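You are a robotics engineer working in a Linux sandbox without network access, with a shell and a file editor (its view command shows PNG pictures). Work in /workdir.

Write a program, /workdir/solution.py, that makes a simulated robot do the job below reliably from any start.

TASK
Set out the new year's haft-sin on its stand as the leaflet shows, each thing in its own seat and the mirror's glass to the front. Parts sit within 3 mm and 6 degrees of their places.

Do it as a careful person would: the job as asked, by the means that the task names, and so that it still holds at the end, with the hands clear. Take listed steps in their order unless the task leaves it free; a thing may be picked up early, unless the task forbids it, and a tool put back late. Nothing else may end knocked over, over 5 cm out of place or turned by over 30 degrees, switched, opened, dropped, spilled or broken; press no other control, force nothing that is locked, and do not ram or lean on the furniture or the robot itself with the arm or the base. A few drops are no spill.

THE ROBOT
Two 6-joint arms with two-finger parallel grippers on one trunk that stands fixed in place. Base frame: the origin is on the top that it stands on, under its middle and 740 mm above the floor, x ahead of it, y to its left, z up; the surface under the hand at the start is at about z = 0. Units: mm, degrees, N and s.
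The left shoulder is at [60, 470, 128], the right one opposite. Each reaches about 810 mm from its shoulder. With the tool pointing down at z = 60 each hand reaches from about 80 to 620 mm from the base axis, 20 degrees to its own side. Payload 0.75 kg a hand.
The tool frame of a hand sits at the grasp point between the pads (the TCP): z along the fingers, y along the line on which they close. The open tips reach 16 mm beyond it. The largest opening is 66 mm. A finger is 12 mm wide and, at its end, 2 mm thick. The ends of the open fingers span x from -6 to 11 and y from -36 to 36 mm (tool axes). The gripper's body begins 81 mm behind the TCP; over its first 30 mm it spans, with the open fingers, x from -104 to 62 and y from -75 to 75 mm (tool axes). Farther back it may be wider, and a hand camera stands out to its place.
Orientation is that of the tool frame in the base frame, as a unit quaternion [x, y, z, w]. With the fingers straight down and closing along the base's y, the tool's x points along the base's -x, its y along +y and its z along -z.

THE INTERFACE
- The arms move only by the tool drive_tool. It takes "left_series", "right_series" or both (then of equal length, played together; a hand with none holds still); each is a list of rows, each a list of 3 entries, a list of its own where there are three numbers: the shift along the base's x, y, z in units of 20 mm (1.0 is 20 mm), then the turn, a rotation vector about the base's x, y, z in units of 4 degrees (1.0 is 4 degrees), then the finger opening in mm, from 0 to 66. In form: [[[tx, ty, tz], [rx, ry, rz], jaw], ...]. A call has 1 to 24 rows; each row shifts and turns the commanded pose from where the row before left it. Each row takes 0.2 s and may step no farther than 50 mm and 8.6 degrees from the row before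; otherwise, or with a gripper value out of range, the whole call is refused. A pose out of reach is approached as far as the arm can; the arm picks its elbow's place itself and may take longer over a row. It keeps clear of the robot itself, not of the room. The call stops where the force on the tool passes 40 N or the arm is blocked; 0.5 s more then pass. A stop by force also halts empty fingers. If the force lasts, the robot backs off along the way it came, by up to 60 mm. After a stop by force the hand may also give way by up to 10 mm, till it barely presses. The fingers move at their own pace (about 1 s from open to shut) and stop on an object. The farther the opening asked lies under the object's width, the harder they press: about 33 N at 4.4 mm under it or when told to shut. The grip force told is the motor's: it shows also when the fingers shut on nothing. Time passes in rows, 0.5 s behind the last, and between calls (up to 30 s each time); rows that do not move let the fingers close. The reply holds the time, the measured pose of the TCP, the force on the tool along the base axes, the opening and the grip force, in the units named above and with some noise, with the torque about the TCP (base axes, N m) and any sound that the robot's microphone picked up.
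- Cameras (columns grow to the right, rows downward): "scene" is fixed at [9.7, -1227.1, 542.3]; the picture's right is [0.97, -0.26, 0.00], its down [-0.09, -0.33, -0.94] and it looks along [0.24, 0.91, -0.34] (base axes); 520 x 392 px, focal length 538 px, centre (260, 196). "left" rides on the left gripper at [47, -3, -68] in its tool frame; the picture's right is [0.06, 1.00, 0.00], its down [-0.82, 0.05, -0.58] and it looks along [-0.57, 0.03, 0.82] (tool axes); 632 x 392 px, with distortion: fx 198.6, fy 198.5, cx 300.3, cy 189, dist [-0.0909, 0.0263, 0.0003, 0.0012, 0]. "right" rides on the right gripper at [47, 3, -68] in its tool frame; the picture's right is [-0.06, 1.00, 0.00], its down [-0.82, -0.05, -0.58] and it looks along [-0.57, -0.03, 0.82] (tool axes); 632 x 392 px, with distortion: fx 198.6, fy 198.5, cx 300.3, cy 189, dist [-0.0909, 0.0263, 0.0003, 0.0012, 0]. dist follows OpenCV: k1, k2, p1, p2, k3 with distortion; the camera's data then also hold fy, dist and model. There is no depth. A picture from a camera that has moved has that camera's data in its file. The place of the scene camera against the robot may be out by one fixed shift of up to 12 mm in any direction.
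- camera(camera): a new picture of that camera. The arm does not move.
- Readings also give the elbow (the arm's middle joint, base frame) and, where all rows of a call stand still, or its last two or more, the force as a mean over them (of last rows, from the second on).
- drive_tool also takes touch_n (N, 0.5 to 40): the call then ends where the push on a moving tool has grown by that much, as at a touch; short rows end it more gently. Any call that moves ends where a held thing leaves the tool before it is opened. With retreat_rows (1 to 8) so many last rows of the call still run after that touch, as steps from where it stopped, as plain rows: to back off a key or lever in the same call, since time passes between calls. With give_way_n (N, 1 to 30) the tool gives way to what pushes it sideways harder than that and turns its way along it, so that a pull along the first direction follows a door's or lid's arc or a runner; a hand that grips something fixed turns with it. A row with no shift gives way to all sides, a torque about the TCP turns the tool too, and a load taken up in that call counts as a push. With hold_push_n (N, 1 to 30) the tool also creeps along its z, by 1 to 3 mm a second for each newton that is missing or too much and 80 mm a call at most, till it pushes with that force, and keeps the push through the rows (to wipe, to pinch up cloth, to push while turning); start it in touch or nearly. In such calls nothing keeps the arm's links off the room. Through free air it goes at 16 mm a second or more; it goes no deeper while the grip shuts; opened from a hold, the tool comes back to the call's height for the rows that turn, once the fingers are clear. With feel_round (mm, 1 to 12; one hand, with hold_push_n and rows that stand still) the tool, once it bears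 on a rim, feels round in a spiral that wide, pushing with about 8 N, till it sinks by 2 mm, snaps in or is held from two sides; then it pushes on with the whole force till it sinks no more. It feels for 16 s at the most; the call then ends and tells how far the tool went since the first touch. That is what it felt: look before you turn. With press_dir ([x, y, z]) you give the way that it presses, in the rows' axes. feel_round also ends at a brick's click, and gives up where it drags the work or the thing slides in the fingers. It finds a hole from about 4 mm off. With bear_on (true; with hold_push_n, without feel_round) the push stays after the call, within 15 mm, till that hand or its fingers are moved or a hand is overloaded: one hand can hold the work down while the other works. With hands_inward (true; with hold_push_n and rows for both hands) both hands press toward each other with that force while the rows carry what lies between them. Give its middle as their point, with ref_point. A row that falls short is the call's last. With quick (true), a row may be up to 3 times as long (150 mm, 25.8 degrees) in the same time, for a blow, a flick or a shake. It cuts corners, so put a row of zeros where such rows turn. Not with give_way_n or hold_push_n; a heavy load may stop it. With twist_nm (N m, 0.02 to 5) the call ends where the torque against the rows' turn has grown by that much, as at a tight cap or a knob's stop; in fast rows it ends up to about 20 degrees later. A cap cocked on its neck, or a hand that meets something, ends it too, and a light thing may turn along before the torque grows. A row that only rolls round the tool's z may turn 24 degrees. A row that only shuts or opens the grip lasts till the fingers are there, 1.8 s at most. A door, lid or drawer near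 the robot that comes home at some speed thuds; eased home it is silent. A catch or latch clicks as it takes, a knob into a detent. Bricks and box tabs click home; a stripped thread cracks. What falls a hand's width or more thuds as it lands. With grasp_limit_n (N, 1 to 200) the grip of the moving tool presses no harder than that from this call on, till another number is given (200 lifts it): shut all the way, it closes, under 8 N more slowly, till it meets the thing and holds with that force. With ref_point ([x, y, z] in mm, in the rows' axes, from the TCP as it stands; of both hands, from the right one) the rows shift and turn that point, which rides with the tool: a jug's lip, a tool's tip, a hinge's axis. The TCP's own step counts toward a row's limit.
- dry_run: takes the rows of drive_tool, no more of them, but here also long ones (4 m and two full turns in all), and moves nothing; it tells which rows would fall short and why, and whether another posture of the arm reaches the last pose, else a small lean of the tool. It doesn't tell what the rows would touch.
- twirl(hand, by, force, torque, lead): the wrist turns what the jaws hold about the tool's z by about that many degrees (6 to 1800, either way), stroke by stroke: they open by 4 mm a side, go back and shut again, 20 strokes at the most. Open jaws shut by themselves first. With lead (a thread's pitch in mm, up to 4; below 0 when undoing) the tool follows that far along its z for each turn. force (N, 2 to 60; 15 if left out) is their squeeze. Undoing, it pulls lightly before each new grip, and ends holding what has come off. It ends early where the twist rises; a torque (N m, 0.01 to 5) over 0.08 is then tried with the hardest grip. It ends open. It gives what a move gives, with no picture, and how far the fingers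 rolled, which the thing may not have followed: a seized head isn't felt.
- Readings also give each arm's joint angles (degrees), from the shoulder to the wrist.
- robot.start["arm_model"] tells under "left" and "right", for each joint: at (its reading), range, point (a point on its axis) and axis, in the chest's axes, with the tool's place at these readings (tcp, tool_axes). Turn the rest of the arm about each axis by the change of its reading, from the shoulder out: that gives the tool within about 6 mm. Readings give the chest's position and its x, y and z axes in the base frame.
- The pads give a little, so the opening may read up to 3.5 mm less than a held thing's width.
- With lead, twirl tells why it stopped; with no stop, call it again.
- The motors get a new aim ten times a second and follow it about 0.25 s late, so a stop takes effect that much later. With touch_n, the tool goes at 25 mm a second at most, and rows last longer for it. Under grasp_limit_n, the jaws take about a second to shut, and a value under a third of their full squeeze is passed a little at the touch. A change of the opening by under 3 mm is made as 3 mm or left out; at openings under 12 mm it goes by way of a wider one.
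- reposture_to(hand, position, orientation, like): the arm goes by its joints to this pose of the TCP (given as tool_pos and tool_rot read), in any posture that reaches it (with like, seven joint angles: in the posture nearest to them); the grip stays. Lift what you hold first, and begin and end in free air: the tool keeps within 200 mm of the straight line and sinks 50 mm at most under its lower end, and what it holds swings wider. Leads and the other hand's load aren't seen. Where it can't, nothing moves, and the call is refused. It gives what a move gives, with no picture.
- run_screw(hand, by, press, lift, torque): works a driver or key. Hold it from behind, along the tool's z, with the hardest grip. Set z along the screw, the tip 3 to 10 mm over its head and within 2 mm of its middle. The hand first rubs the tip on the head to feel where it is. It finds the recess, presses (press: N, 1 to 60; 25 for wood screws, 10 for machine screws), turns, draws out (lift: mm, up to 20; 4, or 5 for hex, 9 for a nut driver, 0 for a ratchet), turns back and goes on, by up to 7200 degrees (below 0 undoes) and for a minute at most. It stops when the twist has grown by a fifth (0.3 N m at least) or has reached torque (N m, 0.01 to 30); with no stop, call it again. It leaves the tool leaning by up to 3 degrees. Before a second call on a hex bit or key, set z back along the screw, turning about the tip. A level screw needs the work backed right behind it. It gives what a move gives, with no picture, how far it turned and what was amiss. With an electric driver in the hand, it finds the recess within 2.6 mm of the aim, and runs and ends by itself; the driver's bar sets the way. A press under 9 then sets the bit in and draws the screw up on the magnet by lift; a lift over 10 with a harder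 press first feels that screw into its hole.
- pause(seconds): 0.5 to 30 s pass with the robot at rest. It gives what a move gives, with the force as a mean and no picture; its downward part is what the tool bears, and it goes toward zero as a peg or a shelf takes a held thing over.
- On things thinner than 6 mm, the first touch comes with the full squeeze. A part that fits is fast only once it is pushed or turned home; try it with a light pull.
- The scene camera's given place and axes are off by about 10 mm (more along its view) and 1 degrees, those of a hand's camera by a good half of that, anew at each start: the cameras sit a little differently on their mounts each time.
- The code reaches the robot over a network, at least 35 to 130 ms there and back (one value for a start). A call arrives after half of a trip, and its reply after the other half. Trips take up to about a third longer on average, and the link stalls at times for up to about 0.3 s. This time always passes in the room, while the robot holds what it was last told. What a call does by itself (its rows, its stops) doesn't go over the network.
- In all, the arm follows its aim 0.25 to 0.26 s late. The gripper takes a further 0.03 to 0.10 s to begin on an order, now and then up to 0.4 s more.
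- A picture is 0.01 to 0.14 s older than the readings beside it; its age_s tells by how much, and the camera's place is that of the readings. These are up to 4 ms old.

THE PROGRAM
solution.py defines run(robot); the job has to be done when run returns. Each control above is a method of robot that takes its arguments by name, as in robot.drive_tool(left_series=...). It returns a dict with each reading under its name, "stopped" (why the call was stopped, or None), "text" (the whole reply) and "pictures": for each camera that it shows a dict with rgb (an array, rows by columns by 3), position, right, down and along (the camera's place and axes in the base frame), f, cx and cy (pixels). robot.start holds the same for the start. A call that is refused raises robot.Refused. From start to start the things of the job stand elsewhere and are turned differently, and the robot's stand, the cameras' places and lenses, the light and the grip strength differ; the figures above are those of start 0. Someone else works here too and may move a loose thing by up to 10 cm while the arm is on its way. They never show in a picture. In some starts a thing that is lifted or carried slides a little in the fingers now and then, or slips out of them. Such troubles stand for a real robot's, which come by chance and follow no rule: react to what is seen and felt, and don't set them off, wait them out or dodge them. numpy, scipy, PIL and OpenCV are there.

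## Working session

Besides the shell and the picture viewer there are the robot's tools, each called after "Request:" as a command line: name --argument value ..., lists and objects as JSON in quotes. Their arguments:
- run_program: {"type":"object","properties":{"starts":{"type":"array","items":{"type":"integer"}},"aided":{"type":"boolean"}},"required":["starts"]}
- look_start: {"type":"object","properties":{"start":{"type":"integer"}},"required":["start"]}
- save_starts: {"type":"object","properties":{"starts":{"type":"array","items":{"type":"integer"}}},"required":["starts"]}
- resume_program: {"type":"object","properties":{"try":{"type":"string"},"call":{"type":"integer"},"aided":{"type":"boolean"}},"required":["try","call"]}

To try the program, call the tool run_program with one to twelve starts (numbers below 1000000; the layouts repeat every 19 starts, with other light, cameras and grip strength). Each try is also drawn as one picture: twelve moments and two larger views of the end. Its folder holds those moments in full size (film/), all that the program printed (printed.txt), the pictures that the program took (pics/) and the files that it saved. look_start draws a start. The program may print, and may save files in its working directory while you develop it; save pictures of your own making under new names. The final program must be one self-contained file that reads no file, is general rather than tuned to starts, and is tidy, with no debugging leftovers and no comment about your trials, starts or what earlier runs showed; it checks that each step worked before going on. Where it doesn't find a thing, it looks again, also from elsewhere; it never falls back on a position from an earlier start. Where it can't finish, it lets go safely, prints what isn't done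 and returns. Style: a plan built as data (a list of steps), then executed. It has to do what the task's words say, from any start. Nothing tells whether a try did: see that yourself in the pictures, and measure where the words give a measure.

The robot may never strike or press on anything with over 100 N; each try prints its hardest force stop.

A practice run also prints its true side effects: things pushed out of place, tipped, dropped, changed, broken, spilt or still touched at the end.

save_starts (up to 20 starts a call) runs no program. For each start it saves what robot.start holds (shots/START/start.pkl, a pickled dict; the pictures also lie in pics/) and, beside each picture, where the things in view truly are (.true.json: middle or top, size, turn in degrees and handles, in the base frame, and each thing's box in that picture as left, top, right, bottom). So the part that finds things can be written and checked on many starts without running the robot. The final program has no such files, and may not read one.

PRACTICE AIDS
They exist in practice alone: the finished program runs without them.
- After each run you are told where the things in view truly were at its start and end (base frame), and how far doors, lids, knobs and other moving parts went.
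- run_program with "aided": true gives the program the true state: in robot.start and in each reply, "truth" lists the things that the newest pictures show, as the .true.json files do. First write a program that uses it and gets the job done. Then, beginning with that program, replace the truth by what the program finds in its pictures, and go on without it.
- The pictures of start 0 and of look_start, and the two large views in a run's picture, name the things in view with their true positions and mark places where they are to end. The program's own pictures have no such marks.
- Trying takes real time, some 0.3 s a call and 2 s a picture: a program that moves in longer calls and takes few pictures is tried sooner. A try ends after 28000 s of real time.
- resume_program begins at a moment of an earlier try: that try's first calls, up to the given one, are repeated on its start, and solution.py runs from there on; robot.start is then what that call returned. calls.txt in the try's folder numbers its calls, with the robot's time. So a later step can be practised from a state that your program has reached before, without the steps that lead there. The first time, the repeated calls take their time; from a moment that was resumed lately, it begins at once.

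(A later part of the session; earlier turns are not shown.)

```bash
cd /workdir; ls; wc -l src/*.py; ls runs | tail -12; ls dev
```

```text
dev
keep
old
pics
runs
shots
solution.py
src
start0
tab.py
tab.txt
v
   137 src/a_geom.py
   246 src/b_shape.py
   279 src/c_view.py
   203 src/d_arm.py
   214 src/e_see.py
   190 src/f_plan.py
   204 src/g_work.py
   379 src/h_hand.py
   289 src/i_job.py
  2141 total
044_start113
044_start114
044_start115
044_start116
044_start117
045_start115
046_start115
047_start115
048_start113
049_start113
050_start113
051_start115
__pycache__
ba.py
brief.sh
build.py
calib_off.py
cam.py
chk.py
cmdq.py
colst.py
cq.py
drv.py
ed.py
ends.py
fake.py
fake_top.py
fing.py
fing2.py
fing3.py
fr.py
jfit.py
kfit.py
kin.py
ledge.py
lib.py
mem.py
mnt.py
moved.py
noise.py
osc2.py
plan_off.py
plot.py
prof.py
pv.py
rec.py
rect.py
replay.py
resume.py
side.py
sq.sh
standfit.py
steps.py
t1.py
t2.py
t3.py
t_a65.py
t_a65b.py
t_a65c.py
t_a65d.py
t_bright.py
t_drift.py
t_foul.py
t_fruit.py
t_gar.py
t_hunt.py
t_load.py
t_over.py
t_rel.py
t_shares.py
t_side.py
t_side2.py
t_tray.py
t_y.py
trk.py
vw.py
x_bowl.py
x_dry.py
x_egg.py
x_fine.py
x_fruit.py
x_neck.py
x_osc.py
x_peek.py
x_regrip.py
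x_side.py
x_slip.py
x_survey.py
x_top.py
x_try.py
```

```bash
cd /workdir; cat src/a_geom.py src/b_shape.py
```

```text
"""Sets out the haft-sin on its stand, step by step as the leaflet shows.

Each arm first calibrates itself and its camera on the stand and on its own
fingers.  Things are found by their colours, measured by fitting their outlines
to the hand cameras' pictures, and looked at again before they are gripped,
in the hand, and in their seats.  Units: mm, degrees, N.
"""
import copy
import itertools
from contextlib import suppress
from dataclasses import dataclass, field, replace
from functools import lru_cache

import cv2
import numpy as np
from scipy.optimize import least_squares
from scipy.spatial.transform import Rotation

# ------------------------------------------------------------------ geometry

X, Y, Z = np.eye(3)
ORIGIN = np.zeros(3)


def turn(axis, degrees):
    """Rotation matrices about an axis, one for each angle given."""
    x, y, z = axis
    cross = np.array([[0, -z, y], [z, 0, -x], [-y, x, 0]])
    angle = np.radians(degrees)[..., None, None]
    return np.eye(3) + np.sin(angle) * cross + (1 - np.cos(angle)) * (cross @ cross)


def from_rotvec(vector):
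    return Rotation.from_rotvec(vector, degrees=True).as_matrix()


def to_rotvec(matrix):
    return Rotation.from_matrix(matrix).as_rotvec(degrees=True)


def frame(position=(0, 0, 0), rotation=np.eye(3)):
    """4 x 4 poses from positions and rotation matrices."""
    batch = np.broadcast_shapes(np.shape(position)[:-1], np.shape(rotation)[:-2])
    pose = np.zeros(batch + (4, 4))
    pose[..., :3, :3], pose[..., :3, 3], pose[..., 3, 3] = rotation, position, 1
    return pose


inverse = np.linalg.inv
length = np.linalg.norm


def carry(pose, points):
    """Points given in a pose's own axes, in the axes that the pose is given in."""
    points = np.asarray(points, float)
    if points.ndim == 1:
        return pose[..., :3, :3] @ points + pose[..., :3, 3]
    return points @ np.swapaxes(pose[..., :3, :3], -1, -2) + pose[..., None, :3, 3]


def shifted(pose, shift):
    return frame(shift) @ pose


def nudged(pose, step, pivot=ORIGIN):
    """The pose shifted by step[:3] and turned by step[3:] about a point of its own."""
    rotation = from_rotvec(step[..., 3:]) @ pose[..., :3, :3]
    return frame(carry(pose, pivot) + step[..., :3] - rotation @ pivot, rotation)


def offset(pose, origin, pivot=ORIGIN):
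    """The step that nudges origin to pose."""
    turned = pose[..., :3, :3] @ np.swapaxes(origin[..., :3, :3], -1, -2)
    return np.concatenate([carry(pose, pivot) - carry(origin, pivot), to_rotvec(turned)], -1)


def angle_between(a, b):
    return np.degrees(np.arccos(np.clip(a @ b / length(a) / length(b), -1, 1)))


def righting(axis, to=Z):
    """The least rotation that lays one unit vector along another."""
    normal = np.cross(axis, to)
    if length(normal) < 1e-9:
        return np.eye(3) if axis @ to > 0 else turn(X, 180)
    return turn(normal / length(normal), angle_between(axis, to))


def pointing(heading, lean):
    """Tool rotation: fingers down, leaning by `lean` toward the compass `heading`."""
    return turn(Z, heading) @ turn(Y, 180 - np.asarray(lean, float))


# ---------------------------------------------------------------- kinematics

UPPER_ARM = np.array([59.55, 0, 300])
FOREARM, HAND = 300.0, 199.7
JOINT_LOW = np.array([-165, -80, 32, -100, 18, -165])
JOINT_HIGH = np.array([165, 65, 172, 100, 121, 165])


class Linkage:
    """An arm's nominal geometry; `sense` is the way its waist and rolls count."""

    def __init__(self, shoulder, sense):
        self.shoulder, self.sense = np.array(shoulder, float), sense

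    def forward(self, joints):
        waist, lift, elbow, roll, pitch, twist = np.moveaxis(joints, -1, 0)
        upper = turn(Z, self.sense * waist) @ turn(Y, lift)
        fore = upper @ turn(Y, elbow)
        hand = fore @ turn(Z, self.sense * roll) @ turn(Y, pitch) @ turn(Z, self.sense * twist)
        tip = self.shoulder + upper @ UPPER_ARM + fore[..., 2] * FOREARM + hand[..., 2] * HAND
        return frame(tip, hand)

    def elbow(self, joints):
        return self.shoulder + turn(Z, self.sense * joints[..., 0]) @ turn(Y, joints[..., 1]) @ UPPER_ARM

    def solve(self, pose):
        """Joint angles for tool poses; the elbow comes out straight beyond reach."""
        wrist = pose[..., :3, 3] - pose[..., :3, 2] * HAND - self.shoulder
        upper = length(UPPER_ARM)
        kink = np.degrees(np.arctan2(UPPER_ARM[0], UPPER_ARM[2]))
        span = length(wrist, axis=-1).clip(10, upper + FOREARM - 1e-6)
        heading = np.degrees(np.arctan2(wrist[..., 1], wrist[..., 0]))
        slope = np.arctan2(length(wrist[..., :2], axis=-1), wrist[..., 2])
        at_shoulder = np.arccos((upper ** 2 + span ** 2 - FOREARM ** 2) / (2 * upper * span))
        at_elbow = np.arccos((upper ** 2 + FOREARM ** 2 - span ** 2) / (2 * upper * FOREARM))
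        lift, elbow = np.degrees(slope - at_shoulder) - kink, 180 - np.degrees(at_elbow) + kink
        hand = np.swapaxes(turn(Z, heading) @ turn(Y, lift + elbow), -1, -2) @ pose[..., :3, :3]
        roll = np.degrees(np.arctan2(hand[..., 1, 2], hand[..., 0, 2]))
        pitch = np.degrees(np.arccos(hand[..., 2, 2].clip(-1, 1)))
        twist = np.degrees(np.arctan2(hand[..., 2, 1], -hand[..., 2, 0]))
        return np.stack([self.sense * heading, lift, elbow,
                         self.sense * roll, pitch, self.sense * twist], -1)


# -------------------------------------------------------------------- shapes

@dataclass(eq=False)
class Piece:
    """A convex part of a thing, or a flat patch (decal) on such a part."""
    points: np.ndarray
    colour: str
    decals: list = field(default_factory=list)
    dark: bool = False      # it looks darker than whatever lies round it
    crisp: bool = True      # its border with the thing's other pieces shows
    floor: float = -np.inf  # its outline is only true above this height,
    mouth: float = 0        # or where it is seen through an opening of this radius there

    def faces(self, eye):
        a, b, c = self.points[np.arange(3) * len(self.points) // 3]
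        return np.cross(b - a, c - a) @ (eye - a) > 0

    def shows(self, points, eye):
        shown = points[:, 2] > self.floor
        if self.mouth and eye[2] > self.floor:
            level = points + (eye - points) * (self.floor - points[:, 2:]) / (eye[2] - points[:, 2:])
            shown |= length(level[:, :2], axis=1) < self.mouth
        return shown


def sunk(shape, depth, mouth=0):
    """A shape whose lowest part is down in a seat."""
    return [replace(piece, floor=max(piece.floor, depth), mouth=mouth, decals=sunk(piece.decals, depth, mouth))
            for piece in shape]


def ring(radius, z, x=0.0, y=0.0, count=40):
    angles = np.arange(count) * 2 * np.pi / count
    return np.c_[x + radius * np.cos(angles), y + radius * np.sin(angles), np.full(count, z)]


def lathed(colour, *profile, at=(0, 0), decals=(), **looks):
    """A piece turned about an upright axis through (radius, height) points."""
    return Piece(np.vstack([ring(*point, *at) for point in profile]), colour, list(decals), **looks)


def polygon(*corners):
    """Points along a polygon's sides, close enough together to be cut off behind a camera."""
    corners = np.array(corners, float)
    return np.vstack([np.linspace(a, b, int(length(b - a) / 10) + 1, endpoint=False)
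                      for a, b in zip(corners, np.roll(corners, -1, 0))])


def rectangle(x0, x1, y0, y1, z):
    return polygon((x0, y0, z), (x1, y0, z), (x1, y1, z), (x0, y1, z))


def block(colour, x0, x1, y0, y1, z0, z1, decals=(), **looks):
    top = rectangle(x0, x1, y0, y1, z1)
    return Piece(np.vstack([rectangle(x0, x1, y0, y1, z0), top]), colour,
                 [Piece(top, colour), *decals], **looks)


def finger_shape(jaw, sections):
    """Both fingers from (z, x from, x to, inner y, outer y) cuts, y beyond the opening."""
    points = np.array([(x, jaw / 2 + y, z) for z, x0, x1, y0, y1 in sections
                       for x in (x0, x1) for y in (y0, y1)])
    return [Piece(points * [1, side, 1], "finger", dark=True, floor=sections[-1][0] + 2)
            for side in (1, -1)]


def arch(x, *corners):
    """The corners of a pointed arch that faces the front, from its (y, z) corners on one side."""
    return np.array([(x, -y, z) for y, z in corners] + [(x, y, z) for y, z in corners[-2::-1]])


def mirror_shape():
    rim = [(49.3, 19), (49.3, 100.5), (35.3, 128), (0, 149.8)]
    glass = arch(-5.8, (41.3, 26), (41.3, 96.7), (29.5, 120), (0, 138.7))
    return [Piece(np.vstack([arch(x, *rim) for x in (-5.8, 5.8)]), "gold",
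                  [Piece(glass, "any", floor=30)], floor=24)]


def garlic_shape():
    """Eight cloves under a neck."""
    angles = np.radians(np.linspace(-22.5, 22.5, 5))
    ridge = np.c_[np.cos(angles), np.sin(angles), 0 * angles] * (1 + 0.046 * np.cos(8 * angles))[:, None]
    profile = [(0, 0), (8.9, 0), (16.7, 5.6), (19.8, 14.3), (16.5, 25.1), (5.7, 32.6)]
    clove = np.vstack([radius * ridge + z * Z for radius, z in profile])
    return ([Piece(carry(frame(rotation=turn(Z, 45 * number)), clove), "lilac", crisp=False) for number in range(8)]
            + [lathed("lilac", profile[-1], (2.8, 40.2), crisp=False)])


def stand_shape():
    def hole(outline):
        return Piece(outline, "wood", dark=True)

    board = [hole(ring(SEAT_RADIUS, BOARD_TOP, x, y)) for x, ys in BOWL_ROWS for y in ys]
    step = [hole(ring(SEAT_RADIUS, STEP_TOP, BACK_ROW, side * STICK_Y)) for side in (1, -1)]
    slot = hole(rectangle(BACK_ROW - 4.1, BACK_ROW + 4.1, -25.3, 25.3, STEP_TOP))
    cups = [lathed("gold", (8, 25), (20.2, 38), (20.2, 39.7), at=(0, side * CUP_Y), floor=36)
            for side in (1, -1)]
    return [block("wood", -108, 108, -168, 168, TRAY_TOP, BOARD_TOP, board, dark=True, floor=10),
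            block("wood", 44.1, 108, -168, 168, BOARD_TOP, STEP_TOP, step + [slot], dark=True), *cups]


FINGERTIP = [(14.7, -1.0, 8.8, 0, 1.7), (-20, -13.9, 15.6, 3.6, 17.5)]
FINGER_PARTS = [[FINGERTIP[0], (-36, -19.8, 19, 5.2, 25)],
                [(-32, -19, 19, 4.8, 25), (-45, -24, 26, 5, 45), (-75, -34, 26, 6, 50)]]

# The stand, in its own axes: origin on the table under its middle, x to its back.
TRAY_TOP, BOARD_TOP, STEP_TOP = 6.0, 23.7, 41.5
FRONT_ROW, MIDDLE_ROW, BACK_ROW = -73.9, -3.9, 76.1
BOWL_ROWS = [(FRONT_ROW, (-114, -38, 38, 114)), (MIDDLE_ROW, (-76, 0, 76))]
TRAY_MIDDLE, TRAY_HALF_X, TRAY_HALF_Y, TRAY_RIM = 44.0, 172.0, 377.0, 24.0
SEAT_RADIUS, SEAT_DEPTH, STICK_Y, CUP_Y = 16.4, 8.5, 122.1, 142.0
STAND = stand_shape()


@dataclass(eq=False)
class Kind:
    """A kind of thing, in its own axes: origin under its foot, z up."""
    name: str
    shape: list
    signs: list          # (colour, points) to know it by; "not red" is for points round it
    radius: float
    height: float
    hold: float          # the height at which it is gripped
    width: float         # how wide it is there
    squeeze: float       # the force that it is gripped with
    count: int = 1
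    round: bool = True
    stands: bool = True  # without a holder or a seat
    spins: tuple = (0,)  # turns about its axis that make it look different
    holds: tuple = ()    # other heights at which it can be gripped once it has fallen
    goes_in: tuple = ()  # the kinds of things that it may come to lie in

    @property
    def points(self):
        return np.vstack([piece.points for piece in self.shape])

    @property
    def body(self):
        """Signs that hold however it lies: points all through it, and its telling colours."""
        colours = {p.colour for piece in self.shape for p in (piece, *piece.decals)} - {"any", "white", "brown"}
        inner = np.vstack([0.8 * piece.points + 0.2 * piece.points.mean(0) for piece in self.shape])
        return [(" or ".join(sorted(colours)), inner[np.linspace(0, len(inner) - 1, 53).astype(int)])]

    def resting(self, rotation):
        """Its pose on a level floor, turned like this, with its middle over the origin."""
        middle = rotation[:, 2] * self.height / 2
        return frame((-middle[0], -middle[1], -(self.points @ rotation[2]).min()), rotation)

    def rests(self):
        """A round thing's poses on a level floor: upright, and on each side that it may come to lie on."""
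        radii, heights = length(self.points[:, :2], axis=1), self.points[:, 2]
        hull = cv2.convexHull(np.float32(np.c_[np.r_[radii, -radii], np.r_[heights, heights]]))[:, 0]
        tilts = {round(np.degrees(np.arctan2(up, out)) / 8) * 8
                 for out, up in np.roll(hull, -1, 0) - hull if up >= 0 and np.hypot(out, up) > 4.5}
        return [self.resting(turn(Z, heading) @ turn(Y, tilt))
                for tilt in tilts | {0} for heading in (range(0, 360, 10) if 0 < tilt < 175 else [0])]


def spots(*rings):
    return np.vstack([ring(radius, z, count=12 if radius > 5 else 3) for radius, z in rings])


def bowl(name, glaze, filling, height=34, *heap):
    rim = [Piece(ring(28.1, 34.2), glaze), Piece(ring(24.9, 34.2), filling, dark=filling in ("wine", "grass"))]
    shape = [lathed(glaze, (15.8, 0.3), (15.8, 9.8), crisp=False),
             lathed(glaze, (15.8, 9.8), (26.1, 17), (28.1, 22), (28.1, 34.2), decals=rim), *heap]
    signs = [(filling, spots((5, 34), (18, 34))), (glaze, spots((26.5, 34))),
             ("not " + filling, spots((40, 34)))]
    return Kind(name, shape, signs, 28.3, height, hold=27, width=56.2, squeeze=28)


def egg(name, paint):
    heights, radii = [0, 4, 10, 17, 25, 33, 40, 45, 48], [7, 12, 16.8, 18.9, 18.7, 16.2, 13, 8.4, 2]
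    cuts = [0, 14.8, 17.8, 22.7, 27.1, 34.3, 36.5, 48]
    shape = [lathed(colour, *[(np.interp(z, heights, radii), z)
                              for z in [low, high] + [z for z in heights if low < z < high]])
             for colour, low, high in zip([paint, "gold"] * 4, cuts, cuts[1:])]
    signs = [(paint, spots((2, 42), (9, 41))), ("not " + paint, spots((26, 28)))]
    return Kind(name, shape, signs, 19, 48, hold=20, width=37.8, squeeze=22)


STICK = Kind("candlestick",
             [lathed("gold", (15.8, 0), (15.8, 8), crisp=False, decals=[Piece(ring(15.8, 8), "gold")]),
              lathed("gold", (7, 14), (8.1, 22), (6.2, 32), crisp=False),
              lathed("gold", (6.2, 32), (9.2, 41), (6, 46), crisp=False),
              lathed("gold", (17, 48.5), (17, 50.5)),
              lathed("gold", (10.6, 50.5), (10.6, 66.5), crisp=False,
                     decals=[Piece(ring(10.6, 66.5), "gold"), Piece(ring(6.9, 64.5), "any", dark=True)])],
             [("gold", spots((2, 25), (13, 50))), ("gold", spots((11, 4))), ("gold", spots((9, 65))),
              ("not gold", spots((25, 56)))],
             17, 67, hold=61, width=21.2, squeeze=25, count=2, holds=(24,))
CANDLE = Kind("candle", [lathed("red", (5.9, 0), (6.2, 77.5), (2.4, 85.3))],
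              [("red", spots((2, 55), (2, 75))), ("red", spots((2, 28), (2, 40))),
               ("not red", spots((16, 75)))],
              6.5, 90, hold=66, width=12.4, squeeze=18, count=2, stands=False, holds=(50, 34))
MIRROR = Kind("mirror", mirror_shape(),
              [("gold", arch(0, (31, 124), (15, 135), (0, 144))),
               ("gold", [(0, 45, z) for z in range(40, 110, 15)]),
               ("gold", [(0, -45, z) for z in range(40, 110, 15)])],
              50, 150, hold=140, width=11.6, squeeze=33, round=False, stands=False)
COIN_BOWL = bowl("coin bowl", "blue", "gold", 37)
SUMAC_BOWL = bowl("sumac bowl", "white", "wine", 41)
PURPLE_BOWL = bowl("purple bowl", "purple", "purple")
YELLOW_BOWL = bowl("yellow bowl", "gold", "gold")
PUDDING_BOWL = bowl("pudding bowl", "pink", "brown")
OLEASTER_BOWL = bowl("oleaster bowl", "green", "brown", 42)
SPROUT_BOWL = bowl("sprout bowl", "teal", "grass", 62,
                   lathed("pink", (22.5, 42), (22.5, 45.4), decals=[Piece(ring(22.5, 45.4), "grass", dark=True)]),
                   lathed("grass", (21, 45.4), (23, 60), floor=np.inf))
RED_EGG, BLUE_EGG = egg("red egg", "red"), egg("blue egg", "blue")
APPLE = Kind("apple", [lathed("red", (8.7, 0), (17.9, 8.6), (21.2, 20), (19, 33)),
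                       lathed("red", (19, 33), (10.6, 38.8)), lathed("any", (0.9, 36), (0.9, 42), dark=True)],
             [("red", spots((4, 30), (12, 28), (18, 24))), ("not red", spots((28, 22)))],
             21.3, 42, hold=21.5, width=42, squeeze=18, goes_in=(PURPLE_BOWL, YELLOW_BOWL))
GARLIC = Kind("garlic", garlic_shape(),
              [("lilac", spots((4, 24), (10, 20), (16, 16))), ("not lilac", spots((27, 16)))],
              21, 40, hold=16.5, width=40.5, squeeze=18, goes_in=(PURPLE_BOWL, YELLOW_BOWL),
              spins=np.arange(0, 45, 7.5))
KINDS = [STICK, CANDLE, MIRROR, OLEASTER_BOWL, SPROUT_BOWL, PUDDING_BOWL, BLUE_EGG, RED_EGG,
         PURPLE_BOWL, COIN_BOWL, YELLOW_BOWL, SUMAC_BOWL, GARLIC, APPLE]


@dataclass(eq=False)
class Thing:
    """A thing in the room, and where it was last seen."""
    kind: Kind
    pose: np.ndarray
    home: np.ndarray = None  # its pose when it last stood beside the stand

    @property
    def place(self):
        return self.pose[:3, 3]

    @property
    def middle(self):
        return carry(self.pose, Z * self.kind.height / 2)

    @property
    def heights(self):
        return carry(self.pose, self.kind.points)[:, 2]

    @property
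    def toppled(self):
        return bool(angle_between(self.pose[:3, 2], Z) > 20)
```

```bash
cd /workdir; cat src/c_view.py src/e_see.py
```

```text
# ------------------------------------------------------------------ pictures

# Hue, saturation and value, with the table as white.
COLOURS = {
    "red": ((-10, 9), (0.42, 1), (0.45, 2)),
    "gold": ((35, 52), (0.33, 1), (0.45, 2)),
    "green": ((110, 150), (0.16, 1), (0.5, 2)),
    "grass": ((72, 150), (0.28, 1), (0, 0.62)),
    "teal": ((175, 198), (0.2, 1), (0.45, 2)),
    "blue": ((212, 234), (0.2, 1), (0.4, 2)),
    "purple": ((254, 282), (0.22, 1), (0, 2)),
    "lilac": ((240, 310), (0.035, 0.16), (0.55, 2)),
    "pink": ((305, 352), (0.09, 0.3), (0.8, 2)),
    "wine": ((330, 351), (0.2, 0.7), (0, 0.75)),
    "brown": ((5, 26), (0.22, 0.7), (0, 0.85)),
    "wood": ((10, 27), (0.16, 0.8), (0, 1.0)),
    "white": ((0, 360), (0, 0.13), (0.8, 2)),
}
TONES = np.float32([[0.35, 1.2, 0.4], [0.45, -1.2, 0.4], [0.2, 0, -0.8]])  # brightness and two tints


def within(values, low, high):
    """1 between two bounds, fading to 0 a third beyond either."""
    return np.minimum(3 * values / max(low, 1e-6) - 2, 4 - 3 * values / high).clip(0, 1)


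class View:
    """A hand camera's picture, undistorted, and the pose it was taken from."""

    BORDER = np.array([24, 16])

    def __init__(self, picture, joints, jaw):
        self.joints, self.jaw = joints, jaw
        self.pose = self.tool = None
        self.focal = np.array([picture["f"], picture.get("fy", picture["f"])])
        centre = np.array([picture["cx"], picture["cy"]])
        self.centre = centre + self.BORDER
        raw = np.asarray(picture["rgb"], np.float32) / 255
        self.size = np.array(raw.shape[1::-1]) + 2 * self.BORDER
        lens = [np.c_[np.r_[np.diag(self.focal), [[0, 0]]], np.r_[c, 1]] for c in (centre, self.centre)]
        maps = cv2.initUndistortRectifyMap(lens[0], np.array(picture.get("dist", [0.] * 5), float),
                                           None, lens[1], tuple(self.size.tolist()), cv2.CV_32FC1)
        self.inside = cv2.remap(np.ones(raw.shape[:2], np.uint8), *maps, cv2.INTER_NEAREST)
        rgb = cv2.remap(raw, *maps, cv2.INTER_CUBIC, borderMode=cv2.BORDER_REPLICATE)
        white = self.white(raw)
        rgb = cv2.GaussianBlur(rgb / white, (0, 0), 0.6).clip(0.01, 1 / white.max())  # burnt out is no tint
        self.tones = rgb @ TONES
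        self.hsv = cv2.cvtColor(rgb, cv2.COLOR_RGB2HSV).astype(np.float16)

    @staticmethod
    def white(raw):
        """The colour of the pale table and tray in this picture."""
        pixels = cv2.blur(raw, (5, 5))[::4, ::4].reshape(-1, 3)
        top, bottom = pixels.max(1), pixels.min(1)
        pale = (bottom > 0.68 * top) & (top > 0.55 * np.percentile(top, 95))
        if pale.sum() < 50:
            return np.float32([0.8, 0.8, 0.8])
        unclipped = pale & (top < 0.97)
        tinted = pixels[unclipped if unclipped.sum() > 50 else pale]
        tint = np.median(tinted / tinted.mean(1, keepdims=True), 0)
        return (tint * np.median(pixels[pale].mean(1))).astype(np.float32)

    def like(self, colour, pixels):
        """How much each of these pixels looks like a named colour, from 0 to 1."""
        hue, saturation, value = np.moveaxis(lookup(self.hsv, pixels).astype(np.float32), -1, 0)
        (first, last), saturations, values = COLOURS[colour]
        off_hue = abs((hue - (first + last) / 2 + 180) % 360 - 180) - (last - first) / 2
        return (1 - off_hue / 8).clip(0, 1) * within(saturation, *saturations) * within(value, *values)

    def agreement(self, pixels, pieces):
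        """From 0.4 to 1: whether each pixel has the colour of its piece."""
        colours, found = np.array([piece.colour for piece in pieces]), np.full(pixels.shape[:-1], 0.5)
        for colour in COLOURS.keys() & set(colours):
            found[..., colours == colour] = self.like(colour, pixels[..., colours == colour, :])
        return 0.4 + 0.6 * found

    def pixels(self, local):
        """Pixels of points given in the camera's own axes."""
        return local[..., :2] / np.maximum(local[..., 2:], 1e-3) * self.focal + self.centre

    def project(self, points):
        return self.pixels(carry(inverse(self.pose), points))

    def on_level(self, pixels, height):
        """Where the rays through these pixels meet a level plane."""
        flat = (np.asarray(pixels, float) - self.centre) / self.focal
        rays = np.concatenate([flat, np.ones(flat.shape[:-1] + (1,))], -1) @ self.pose[:3, :3].T
        eye = self.pose[:3, 3]
        return eye + rays * (height - eye[2]) / np.minimum(rays[..., 2:], -1e-3)

    def hulls(self, shape, pose):
        """(piece, its hull in pixels, the hull's corners on the thing), back to front."""
        local = inverse(self.pose) @ pose
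        eye = inverse(local)[:3, 3]
        for solid in sorted(shape, key=lambda s: -abs(s.points[:, 2].mean() - eye[2])):
            for piece in [solid] + [d for d in solid.decals if d.faces(eye)]:
                seen = carry(local, piece.points)
                ahead = seen[:, 2] > 3
                if ahead.sum() >= 3:
                    pixels = self.pixels(seen[ahead])
                    order = cv2.convexHull(pixels.astype(np.float32), returnPoints=False)[:, 0]
                    yield piece, pixels[order], piece.points[ahead][order]

    def paint(self, hulls):
        """A picture of which hull lies on top at each pixel, counted from 1."""
        labels = np.zeros(self.size[::-1], np.uint8)
        for number, (_, pixels, _) in enumerate(hulls, 1):
            cv2.fillConvexPoly(labels, np.rint(pixels * 16).astype(np.int32), number % 256 or 1, shift=4)
        return labels

    def unhidden(self, bodies=()):
        """The pixels that neither the fingers nor these (shape, pose) bodies cover."""
        bodies = list(bodies) + [(finger_shape(self.jaw, part), self.tool) for part in FINGER_PARTS]
        covered = self.paint(h for shape, pose in bodies for h in self.hulls(shape, pose))
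        free = (self.inside > 0) & (covered == 0)
        return cv2.erode(free.astype(np.uint8), np.ones((7, 7), np.uint8), borderValue=0)

    def outline(self, shape, pose, free, spacing=3.0):
        """Visible edge points on the thing, their outward normals and their pieces."""
        hulls = list(self.hulls(shape, pose))
        labels, local = self.paint(hulls), inverse(self.pose) @ pose
        found = [(np.zeros((0, 3)), np.zeros((0, 2)), np.zeros(0, object))]
        for number, (piece, pixels, corners) in enumerate(hulls, 1):
            sides = np.roll(pixels, -1, 0) - pixels
            spans = length(sides, axis=1) + 1e-9
            along = np.arange(0, spans.sum(), spacing)
            side = np.searchsorted(np.cumsum(spans), along, side="right")
            part = (along - (np.cumsum(spans) - spans)[side]) / spans[side]
            after = (side + 1) % len(pixels)
            depth = carry(local, corners)[:, 2]
            weight = part / depth[after] / (part / depth[after] + (1 - part) / depth[side])
            points = corners[side] + (corners[after] - corners[side]) * weight[:, None]
            normals = sides[side, ::-1] * [1, -1] / spans[side, None]
            at = pixels[side] + sides[side] * part[:, None]
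            inner = lookup(labels, at - 1.2 * normals).astype(int)
            outer = lookup(labels, at + 1.7 * normals)
            own = (inner >= number) & (inner <= number + len(piece.decals))
            keep = own & (outer < number) & (lookup(free, at) > 0) & piece.shows(points, inverse(local)[:3, 3])
            if not piece.crisp:
                keep &= outer == 0
            found.append((points[keep], normals[keep], np.full(keep.sum(), piece, object)))
        return [np.concatenate(column) for column in zip(*found)]

    @lru_cache(maxsize=6)
    def slopes(self, blur):
        """The brightness's two slopes, and the products of the slopes of all three tones."""
        soft = cv2.GaussianBlur(self.tones, (0, 0), blur)
        across, down = (cv2.Sobel(soft, cv2.CV_32F, *way, scale=blur / 3) for way in ((1, 0), (0, 1)))
        products = [(a * b) @ np.ones(3, np.float32) for a, b in ((across, across), (across, down), (down, down))]
        return [across[..., 0].copy(), down[..., 0].copy(), *products]

    def contrast(self, pixels, normals, dark, blur):
        """How clearly an edge runs through each pixel, square to its normal, from 0 to 1."""
        at, (u, v) = pixels.astype(np.float32), normals.T.astype(np.float32)
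        x, y, xx, xy, yy = (cv2.remap(image, at, None, cv2.INTER_LINEAR) for image in self.slopes(blur))
        square = (u * u * xx + 2 * u * v * xy + v * v * yy).clip(0)
        strength = np.where(dark, u * x + v * y, np.sqrt(square)) - np.sqrt((xx + yy - square).clip(0))
        return strength.clip(0) / (abs(strength) + 0.1)

    def edges(self, pixels, normals, dark, reach):
        """Distance along each normal to the likeliest edge, and that edge's strength."""
        steps = np.arange(-reach - 1.5, reach + 1.51, 0.5)
        at = (pixels[:, None] + normals[:, None] * steps[:, None]).astype(np.float32)
        tones = cv2.remap(self.tones, at, None, cv2.INTER_LINEAR, borderMode=cv2.BORDER_REPLICATE)
        slope, steps = tones[:, 4:] - tones[:, :-4], steps[2:-2]
        slope = np.where(dark[:, None], slope[..., 0], length(slope, axis=2))
        middle = slope[:, 1:-1]
        peak = (middle >= slope[:, :-2]) & (middle > slope[:, 2:]) & (middle > 0.02)
        merit = peak * np.sqrt(middle.clip(0, 0.4)) * np.exp(-(steps[1:-1] / reach) ** 2)
        rows, best = np.arange(len(pixels)), merit.argmax(1) + 1
        before, top, after = (slope[rows, best + k] for k in (-1, 0, 1))
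        finer = (0.25 * (before - after) / np.minimum(before - 2 * top + after, -1e-9)).clip(-0.5, 0.5)
        return steps[best] + finer, top * (merit.max(1) > 0)


def lookup(image, pixels):
    """The image's values at the nearest pixels; zero beyond its border."""
    column, row = np.moveaxis(np.rint(pixels).astype(int), -1, 0)
    inside = (column >= 0) & (column < image.shape[1]) & (row >= 0) & (row < image.shape[0])
    values = image[row * inside, column * inside]
    values[~inside] = 0
    return values


@dataclass
class Fit:
    """A pose fitted to edges, what they tell of it, and how many agree in place and in colour."""
    pose: np.ndarray
    information: np.ndarray
    hits: int = 0
    share: float = 0.0
    merit: float = 0.0


def best_of(fits):
    return max(fits, key=lambda fit: fit.merit)


def surest(fit, freer):
    """A fit, unless one that was left more freedom is clearly better."""
    return freer if freer.merit > fit.merit + 0.1 * fit.hits + 3 else fit


def edge_scores(looks, shape, guess, poses, blur):
    """How well the outlines for poses near a guess lie on the pictures' edges."""
    scores = -1e-6 * length(offset(poses, guess), axis=1)
    for view, free in looks:
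        points, normals, pieces = view.outline(shape, guess, free, spacing=2 + 2 * blur)
        if len(points):
            pixels = view.pixels(carry(inverse(view.pose) @ poses, points))
            dark = np.array([piece.dark for piece in pieces])
            scores += (view.contrast(pixels, normals, dark, blur) * lookup(free, pixels)
                       * view.agreement(pixels - 1.5 * normals, pieces)).sum(1)
    return scores


def area_scores(looks, shape, guess, poses, pivot):
    """How many patches have the right colour, less those that don't, for a shape shifted from a guess."""
    scores = np.zeros(len(poses))
    for view, free in looks:
        hulls = list(view.hulls(shape, guess))
        labels = view.paint(hulls)[::3, ::3]
        shifts = view.project(carry(poses, pivot)) - view.project(carry(guess, pivot))
        for number, (piece, _, _) in enumerate(hulls, 1):
            if piece.colour not in ("any", "white"):
                pixels = 3 * np.argwhere(labels == number)[:, ::-1] + shifts[:, None]
                scores += ((view.like(piece.colour, pixels) - 0.4) * lookup(free, pixels)).sum(1)
    return scores


def ranked(looks, shape, guess, poses, blur):
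    return poses[np.argsort(-edge_scores(looks, shape, guess, poses, blur))]


def lattice(spans, spacings):
    """Every step, in three shifts and three turns, on a grid within the spans."""
    counts = np.ceil(np.array(spans) / spacings - 0.25).astype(int)
    return np.array(list(itertools.product(*[range(-n, n + 1) for n in counts]))) * spacings


def fit_edges(looks, shape, guess, spread, reaches, anchor=None, pivot=ORIGIN):
    """Moves a shape till its outline lies on the edges in (view, free mask) looks.

    `spread` tells how far, in three shifts and three turns about the pivot, the
    pose may stray from `anchor` (the guess, if none is given).
    """
    pose, prior = guess, np.diag(1 / np.square(np.array(spread, float)))
    anchor = guess if anchor is None else anchor
    for reach in reaches:
        marks = []
        for view, free in looks:
            points, normals, pieces = view.outline(shape, pose, free)
            if len(points):
                pixels = view.project(carry(pose, points))
                dark = np.array([piece.dark for piece in pieces])
                distance, strength = view.edges(pixels, normals, dark, reach)
                edge = (pixels * normals).sum(1) + distance
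                coloured = view.agreement(pixels + normals * (distance[:, None] - 1.5), pieces)
                marks.append((view, points, normals, edge, np.minimum(strength / 0.12, 1), coloured))
        if not marks:
            return Fit(guess, np.zeros((6, 6)))
        for _ in range(3):
            information, pull = np.zeros((6, 6)), prior @ offset(anchor, pose, pivot)
            hits = total = merit = 0
            for view, points, normals, edge, weight, coloured in marks:
                world = carry(pose, points)
                local = carry(inverse(view.pose), world)
                across = normals * view.focal / local[:, 2:]
                slope = np.c_[across, -(across * local[:, :2]).sum(1) / local[:, 2]] @ view.pose[:3, :3].T
                jacobian = np.c_[slope, np.radians(np.cross(world - carry(pose, pivot), slope))]
                error = edge - (view.pixels(local) * normals).sum(1)
                trust = weight / (1 + (error / (0.3 * reach)) ** 2) ** 2
                information += jacobian.T @ (jacobian * trust[:, None])
                pull += jacobian.T @ (trust * error)
                hits, total = hits + int(((abs(error) < 0.9) & (weight > 0)).sum()), total + len(error)
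                merit += coloured @ (np.sqrt(weight) * np.exp(-error ** 2))
            pose = nudged(pose, np.linalg.solve(information + prior, pull), pivot)
    return Fit(pose, information, hits, hits / total, merit)



# --------------------------------------------------------------- calibration

@dataclass
class Sighting:
    """The stand or the fingers as a view showed them, and how far to trust that."""
    view: View
    seen: np.ndarray
    weight: np.ndarray

    @classmethod
    def of(cls, view, camera, fit, slack):
        doubt = 6 * inverse(fit.information + 1e-4 * np.eye(6)) + np.diag(np.square(np.repeat(slack, 3)))
        return cls(view, inverse(camera) @ fit.pose, np.linalg.cholesky(inverse(doubt)).T)


def sight_fingers(arm, view, span):
    """Finds the fingertips in a view, within a span of where the arm's camera expects them."""
    eye, shape, pose = arm.eye(), finger_shape(view.jaw, FINGERTIP), np.eye(4)
    close = copy.copy(view)
    close.pose = eye
    looks = [(close, view.inside)]
    for reach, spacing, blur in ((span, 2, 2.5), (3, 1, 1)):
        steps = lattice([reach] * 3 + [0] * 3, spacing)
        pose = ranked(looks, shape, pose, nudged(pose, steps), blur)[0]
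    fit = fit_edges(looks, shape, pose, [5, 5, 5, 1, 1, 2], (4, 3, 2, 2))
    note('  fingers',arm.side,fit.hits,fit.share,offset(fit.pose,np.eye(4))) #D
    return Sighting.of(view, eye, fit, (0.8, 0.8)) if fit.share > 0.7 else None


def sight_stand(view, guess, span, things=()):
    """Finds the stand in a view whose direction may be out by some degrees."""
    looks, pose = [(view, view.unhidden((t.kind.shape, t.pose) for t in things))], guess
    for spans, spacings, blur in (([0, 0, 0, span, span, span], 1.2, 3),
                                  ([0, 0, 2 * span, 1.8, 1.8, 1.8], [1, 1, 4, 0.6, 0.6, 0.6], 1.5)):
        steps = nudged(view.pose, lattice(spans, spacings)) @ inverse(view.pose)
        pose = ranked(looks, STAND, pose, steps @ pose, blur)[0]
    fit = fit_edges(looks, STAND, pose, [15, 15, 15, 4, 4, 4], (6, 5, 4, 3, 3, 2, 2))
    note('  stand',fit.hits,fit.share,offset(fit.pose,guess)) #D
    return Sighting.of(view, view.pose, fit, (0.4, 0.08)) if fit.share > 0.6 and fit.hits > 120 else None


def level_pose(x, y, yaw):
    return frame((x, y, 0), turn(Z, yaw))


def yaw_of(pose):
    return np.degrees(np.arctan2(pose[..., 1, 0] - pose[..., 0, 1], pose[..., 0, 0] + pose[..., 1, 1]))


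def calibrate(arms, stand, of_stand, of_fingers):
    """Fits the arms' flaws and the stand's pose to the sightings; returns that pose."""
    def errors(values):
        pose, found = level_pose(*values[:3]), [values[2:3] / 5]
        for arm, flaws in zip(arms, values[3:].reshape(len(arms), -1)):
            found.append(flaws / FLAW_SPREAD)
            eye = arm.eye(flaws)
            for sightings, origin in ((of_stand[arm], pose), (of_fingers[arm], np.eye(4))):
                if sightings:
                    joints = np.array([s.view.joints for s in sightings])
                    tools = arm.tool_at(joints, flaws) if origin is pose else np.eye(4)
                    misses = offset(tools @ eye @ [s.seen for s in sightings], origin)
                    found.append(([s.weight for s in sightings] @ misses[..., None]).ravel())
        return np.concatenate(found)

    values = np.r_[stand[:2, 3], yaw_of(stand), np.ravel([arm.flaws for arm in arms])]
    for loss in ("soft_l1", "cauchy"):
        values = least_squares(errors, values, loss=loss, f_scale=2.5, max_nfev=20).x
    note('calibrated',values[:3],np.percentile(abs(errors(values)),[50,90,100]),'\n',values[3:].reshape(2,-1)) #D
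    for arm, flaws in zip(arms, values[3:].reshape(len(arms), -1)):
        arm.flaws = flaws
    return level_pose(*values[:3])


# ------------------------------------------------------------ finding things

STAND_SIGNS = [("wood", np.vstack([rectangle(-95, 95, -155, 155, 30)[::5], spots((60, 30))])),
               ("not wood", rectangle(-135, 135, -195, 195, 25)[::5])]
AREA_WEIGHT = 0.5  # of a patch of the right colour, against a bit of outline


def resemblance(looks, signs, poses):
    """How well the pictures show the signs' colours for a thing at each pose, from 0 to 1."""
    score = np.ones(len(poses))
    for colour, points in signs:
        world, hits, seen = carry(poses, points), 0, 0.1 * len(points)
        for view, free in looks:
            pixels, rays = view.project(world), world - view.pose[:3, 3]
            weight = lookup(free, pixels) * (rays[..., 2] ** 2 / (rays ** 2).sum(-1)) ** 2
            alike = np.max([view.like(name, pixels) for name in colour.removeprefix("not ").split(" or ")], 0)
            hits += (alike * weight).sum(1)
            seen += weight.sum(1)
        score *= 1 - hits / seen if colour.startswith("not ") else np.sqrt(hits / seen)
    return score


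def grid(xs, ys, spacing):
    x, y = np.meshgrid(np.arange(*xs, spacing), np.arange(*ys, spacing))
    return np.c_[x.ravel(), y.ravel(), np.zeros(x.size)]


def rough_stand(views):
    """The stand's pose as one arm's views show it by its colour, or None."""
    looks = [(view, view.unhidden()) for view in views]
    places = grid((200, 500), (-250, 250), 12)
    poses = frame(places[:, None], turn(Z, np.arange(-16, 17, 4))).reshape(-1, 4, 4)
    score = resemblance(looks, STAND_SIGNS, poses)
    note('rough stand',score.max(),offset(poses[score.argmax()],np.eye(4))) #D
    return poses[score.argmax()] if score.max() > 0.3 else None


def measure(looks, kind, guess, spread, search, hidden=(-np.inf,)):
    """Fits a thing's outline, starting from the best few poses up to `search` from the guess."""
    shape, pivot, fits = sunk(kind.shape, *hidden), Z * kind.hold, []
    spacing = np.repeat([1.7, np.degrees(4 / max(kind.height, kind.radius))], 3)
    for spun in guess @ frame(rotation=turn(Z, kind.spins)):
        poses = ranked(looks, shape, spun, nudged(spun, lattice(search, spacing), pivot), 1.4)
        for _ in range(max(4 // len(kind.spins), 1)):
            if len(poses):
                fits.append(fit_edges(looks, shape, poses[0], spread, (3, 2, 2), spun, pivot))
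                poses = poses[length(offset(poses, poses[0], pivot) / spacing, axis=1) > 1.9]
    return best_of(fits)


def clearest(looks, point, count):
    return sorted(looks, key=lambda look: -clearness(*look, point))[:count]


def area_score(looks, kind, pose):
    return area_scores(looks, kind.shape, pose, pose[None], ORIGIN)[0]


def likely_places(looks, kind, places, count=3):
    """Some places, well apart, where the pictures show a thing's colours."""
    (colours, _), = kind.body
    cores = [ring(0.4 * kind.radius, z, count=4) for z in (kind.radius, kind.height / 2)]
    score = sum(resemblance(looks, [(colours, core)], frame(places)) for core in cores)
    for _ in range(count):
        if score.max(initial=0) > 0.5:
            best = places[score.argmax()]
            score[length(places - best, axis=1) < 45] = 0
            yield best


def hunt(looks, thing, place):
    """The best fit for a round thing that stands or lies near a place, with its colours counted in."""
    kind, guesses = thing.kind, []
    shape, pivot, reach = kind.shape, Z * kind.height / 2, kind.height / 3 + 12

    def fitted(pose, tilt, search):
        fit = measure(looks, kind, pose, [6, 6, 3, tilt, tilt, 6], search)
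        return replace(fit, merit=fit.merit + AREA_WEIGHT * area_score(looks, kind, fit.pose))

    def at_best_height(fit, tilt):
        rays = [view.pose[:3, 3] - carry(fit.pose, pivot) for view, _ in looks]
        poses = [shifted(fit.pose, ray / ray[2] * rise) for ray in rays for rise in range(-16, 41, 8) if rise]
        fits = [fitted(pose, tilt, [3, 3, 3, 0, 0, 0]) for pose in poses if Thing(kind, pose).heights.min() > -4]
        return surest(fit, best_of(fits + [fit]))

    for rest in [*shifted(np.array(kind.rests()), place), thing.pose]:
        near = nudged(rest, lattice([reach, reach, 0, 0, 0, 0], 4))
        rough = near[area_scores(looks, shape, rest, near, pivot).argmax()]
        near = nudged(rough, lattice([5, 5, 3, 0, 0, 0], [1.7, 1.7, 3, 1, 1, 1]))
        guess = ranked(looks, shape, rough, near, 1.6)[0]
        fit = fit_edges(looks, shape, guess, [6, 6, 3, 4, 4, 6], (3, 2, 2), pivot=pivot)
        guesses.append((fit.merit + AREA_WEIGHT * area_score(looks, kind, fit.pose), guess))
    guesses = [pose for _, pose in sorted(guesses, key=lambda guess: -guess[0])]
    standing = fitted(max(guesses, key=lambda pose: pose[2, 2] > 0.99), 1, [3, 3, 3, 0, 0, 0])
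    lying = sorted((fitted(pose, 4, [1.5, 1.5, 0, 0, 0, 5]) for pose in guesses[:8]), key=lambda fit: -fit.merit)
    lying += [fitted(fit.pose, 4, [3, 3, 1.5, 6, 6, 6]) for fit in lying[:2]]
    return surest(at_best_height(standing, 1), at_best_height(best_of(lying), 4))


def candidates(looks, kind, places):
    """(merit, thing) for the likeliest of these places for a kind of thing."""
    colour, points = kind.signs[0]
    middle = [(0, 0, np.mean(points, 0)[2])]
    poses = frame(places[resemblance(looks, [(colour, middle)], frame(places)) > 0.35])
    score = resemblance(looks, kind.signs, poses)
    for _ in range(kind.count + 2):
        if not (score > 0.15).any():
            return
        best = poses[score.argmax()]
        fit = measure(clearest(looks, carry(best, middle[0]), 3), kind, best, [8, 8, 3, 1, 1, 8], [8, 8, 3, 0, 0, 0])
        colours = resemblance(looks, kind.signs, fit.pose[None])[0]
        note('    cand',kind.name,fit.pose[:3,3],score.max(),colours,fit.share,fit.hits) #D
        yield max(score.max(), colours) * fit.share, Thing(kind, fit.pose)
        score[length(poses[:, :3, 3] - best[:3, 3], axis=1) < 30] = 0


def clearness(view, free, point):
    """How well a view shows the surroundings of a point."""
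    around = point + ring(25, 0, count=8)
    ray = point - view.pose[:3, 3]
    return lookup(free, view.project(around)).mean() ** 2 * -ray[2] / length(ray) ** 2


def apart(a, b):
    """Whether two things can both be where they were seen."""
    room = sum(thing.kind.radius if thing.kind.round else 8 for thing in (a, b))
    return length(a.place[:2] - b.place[:2]) > 0.7 * room


def find_things(looks, wanted, places, others, least=0.15):
    """The things of the wanted kinds (named once for each) that the pictures show."""
    found = [each for kind in dict.fromkeys(wanted) for each in candidates(looks, kind, places)]
    wanted, things = list(wanted), []
    for merit, thing in sorted(found, key=lambda each: -each[0]):
        if merit > least and thing.kind in wanted and all(apart(thing, t) for t in [*things, *others]):
            wanted.remove(thing.kind)
            things.append(thing)
            note('  found',thing.kind.name,thing.place,merit) #D
    return things
```

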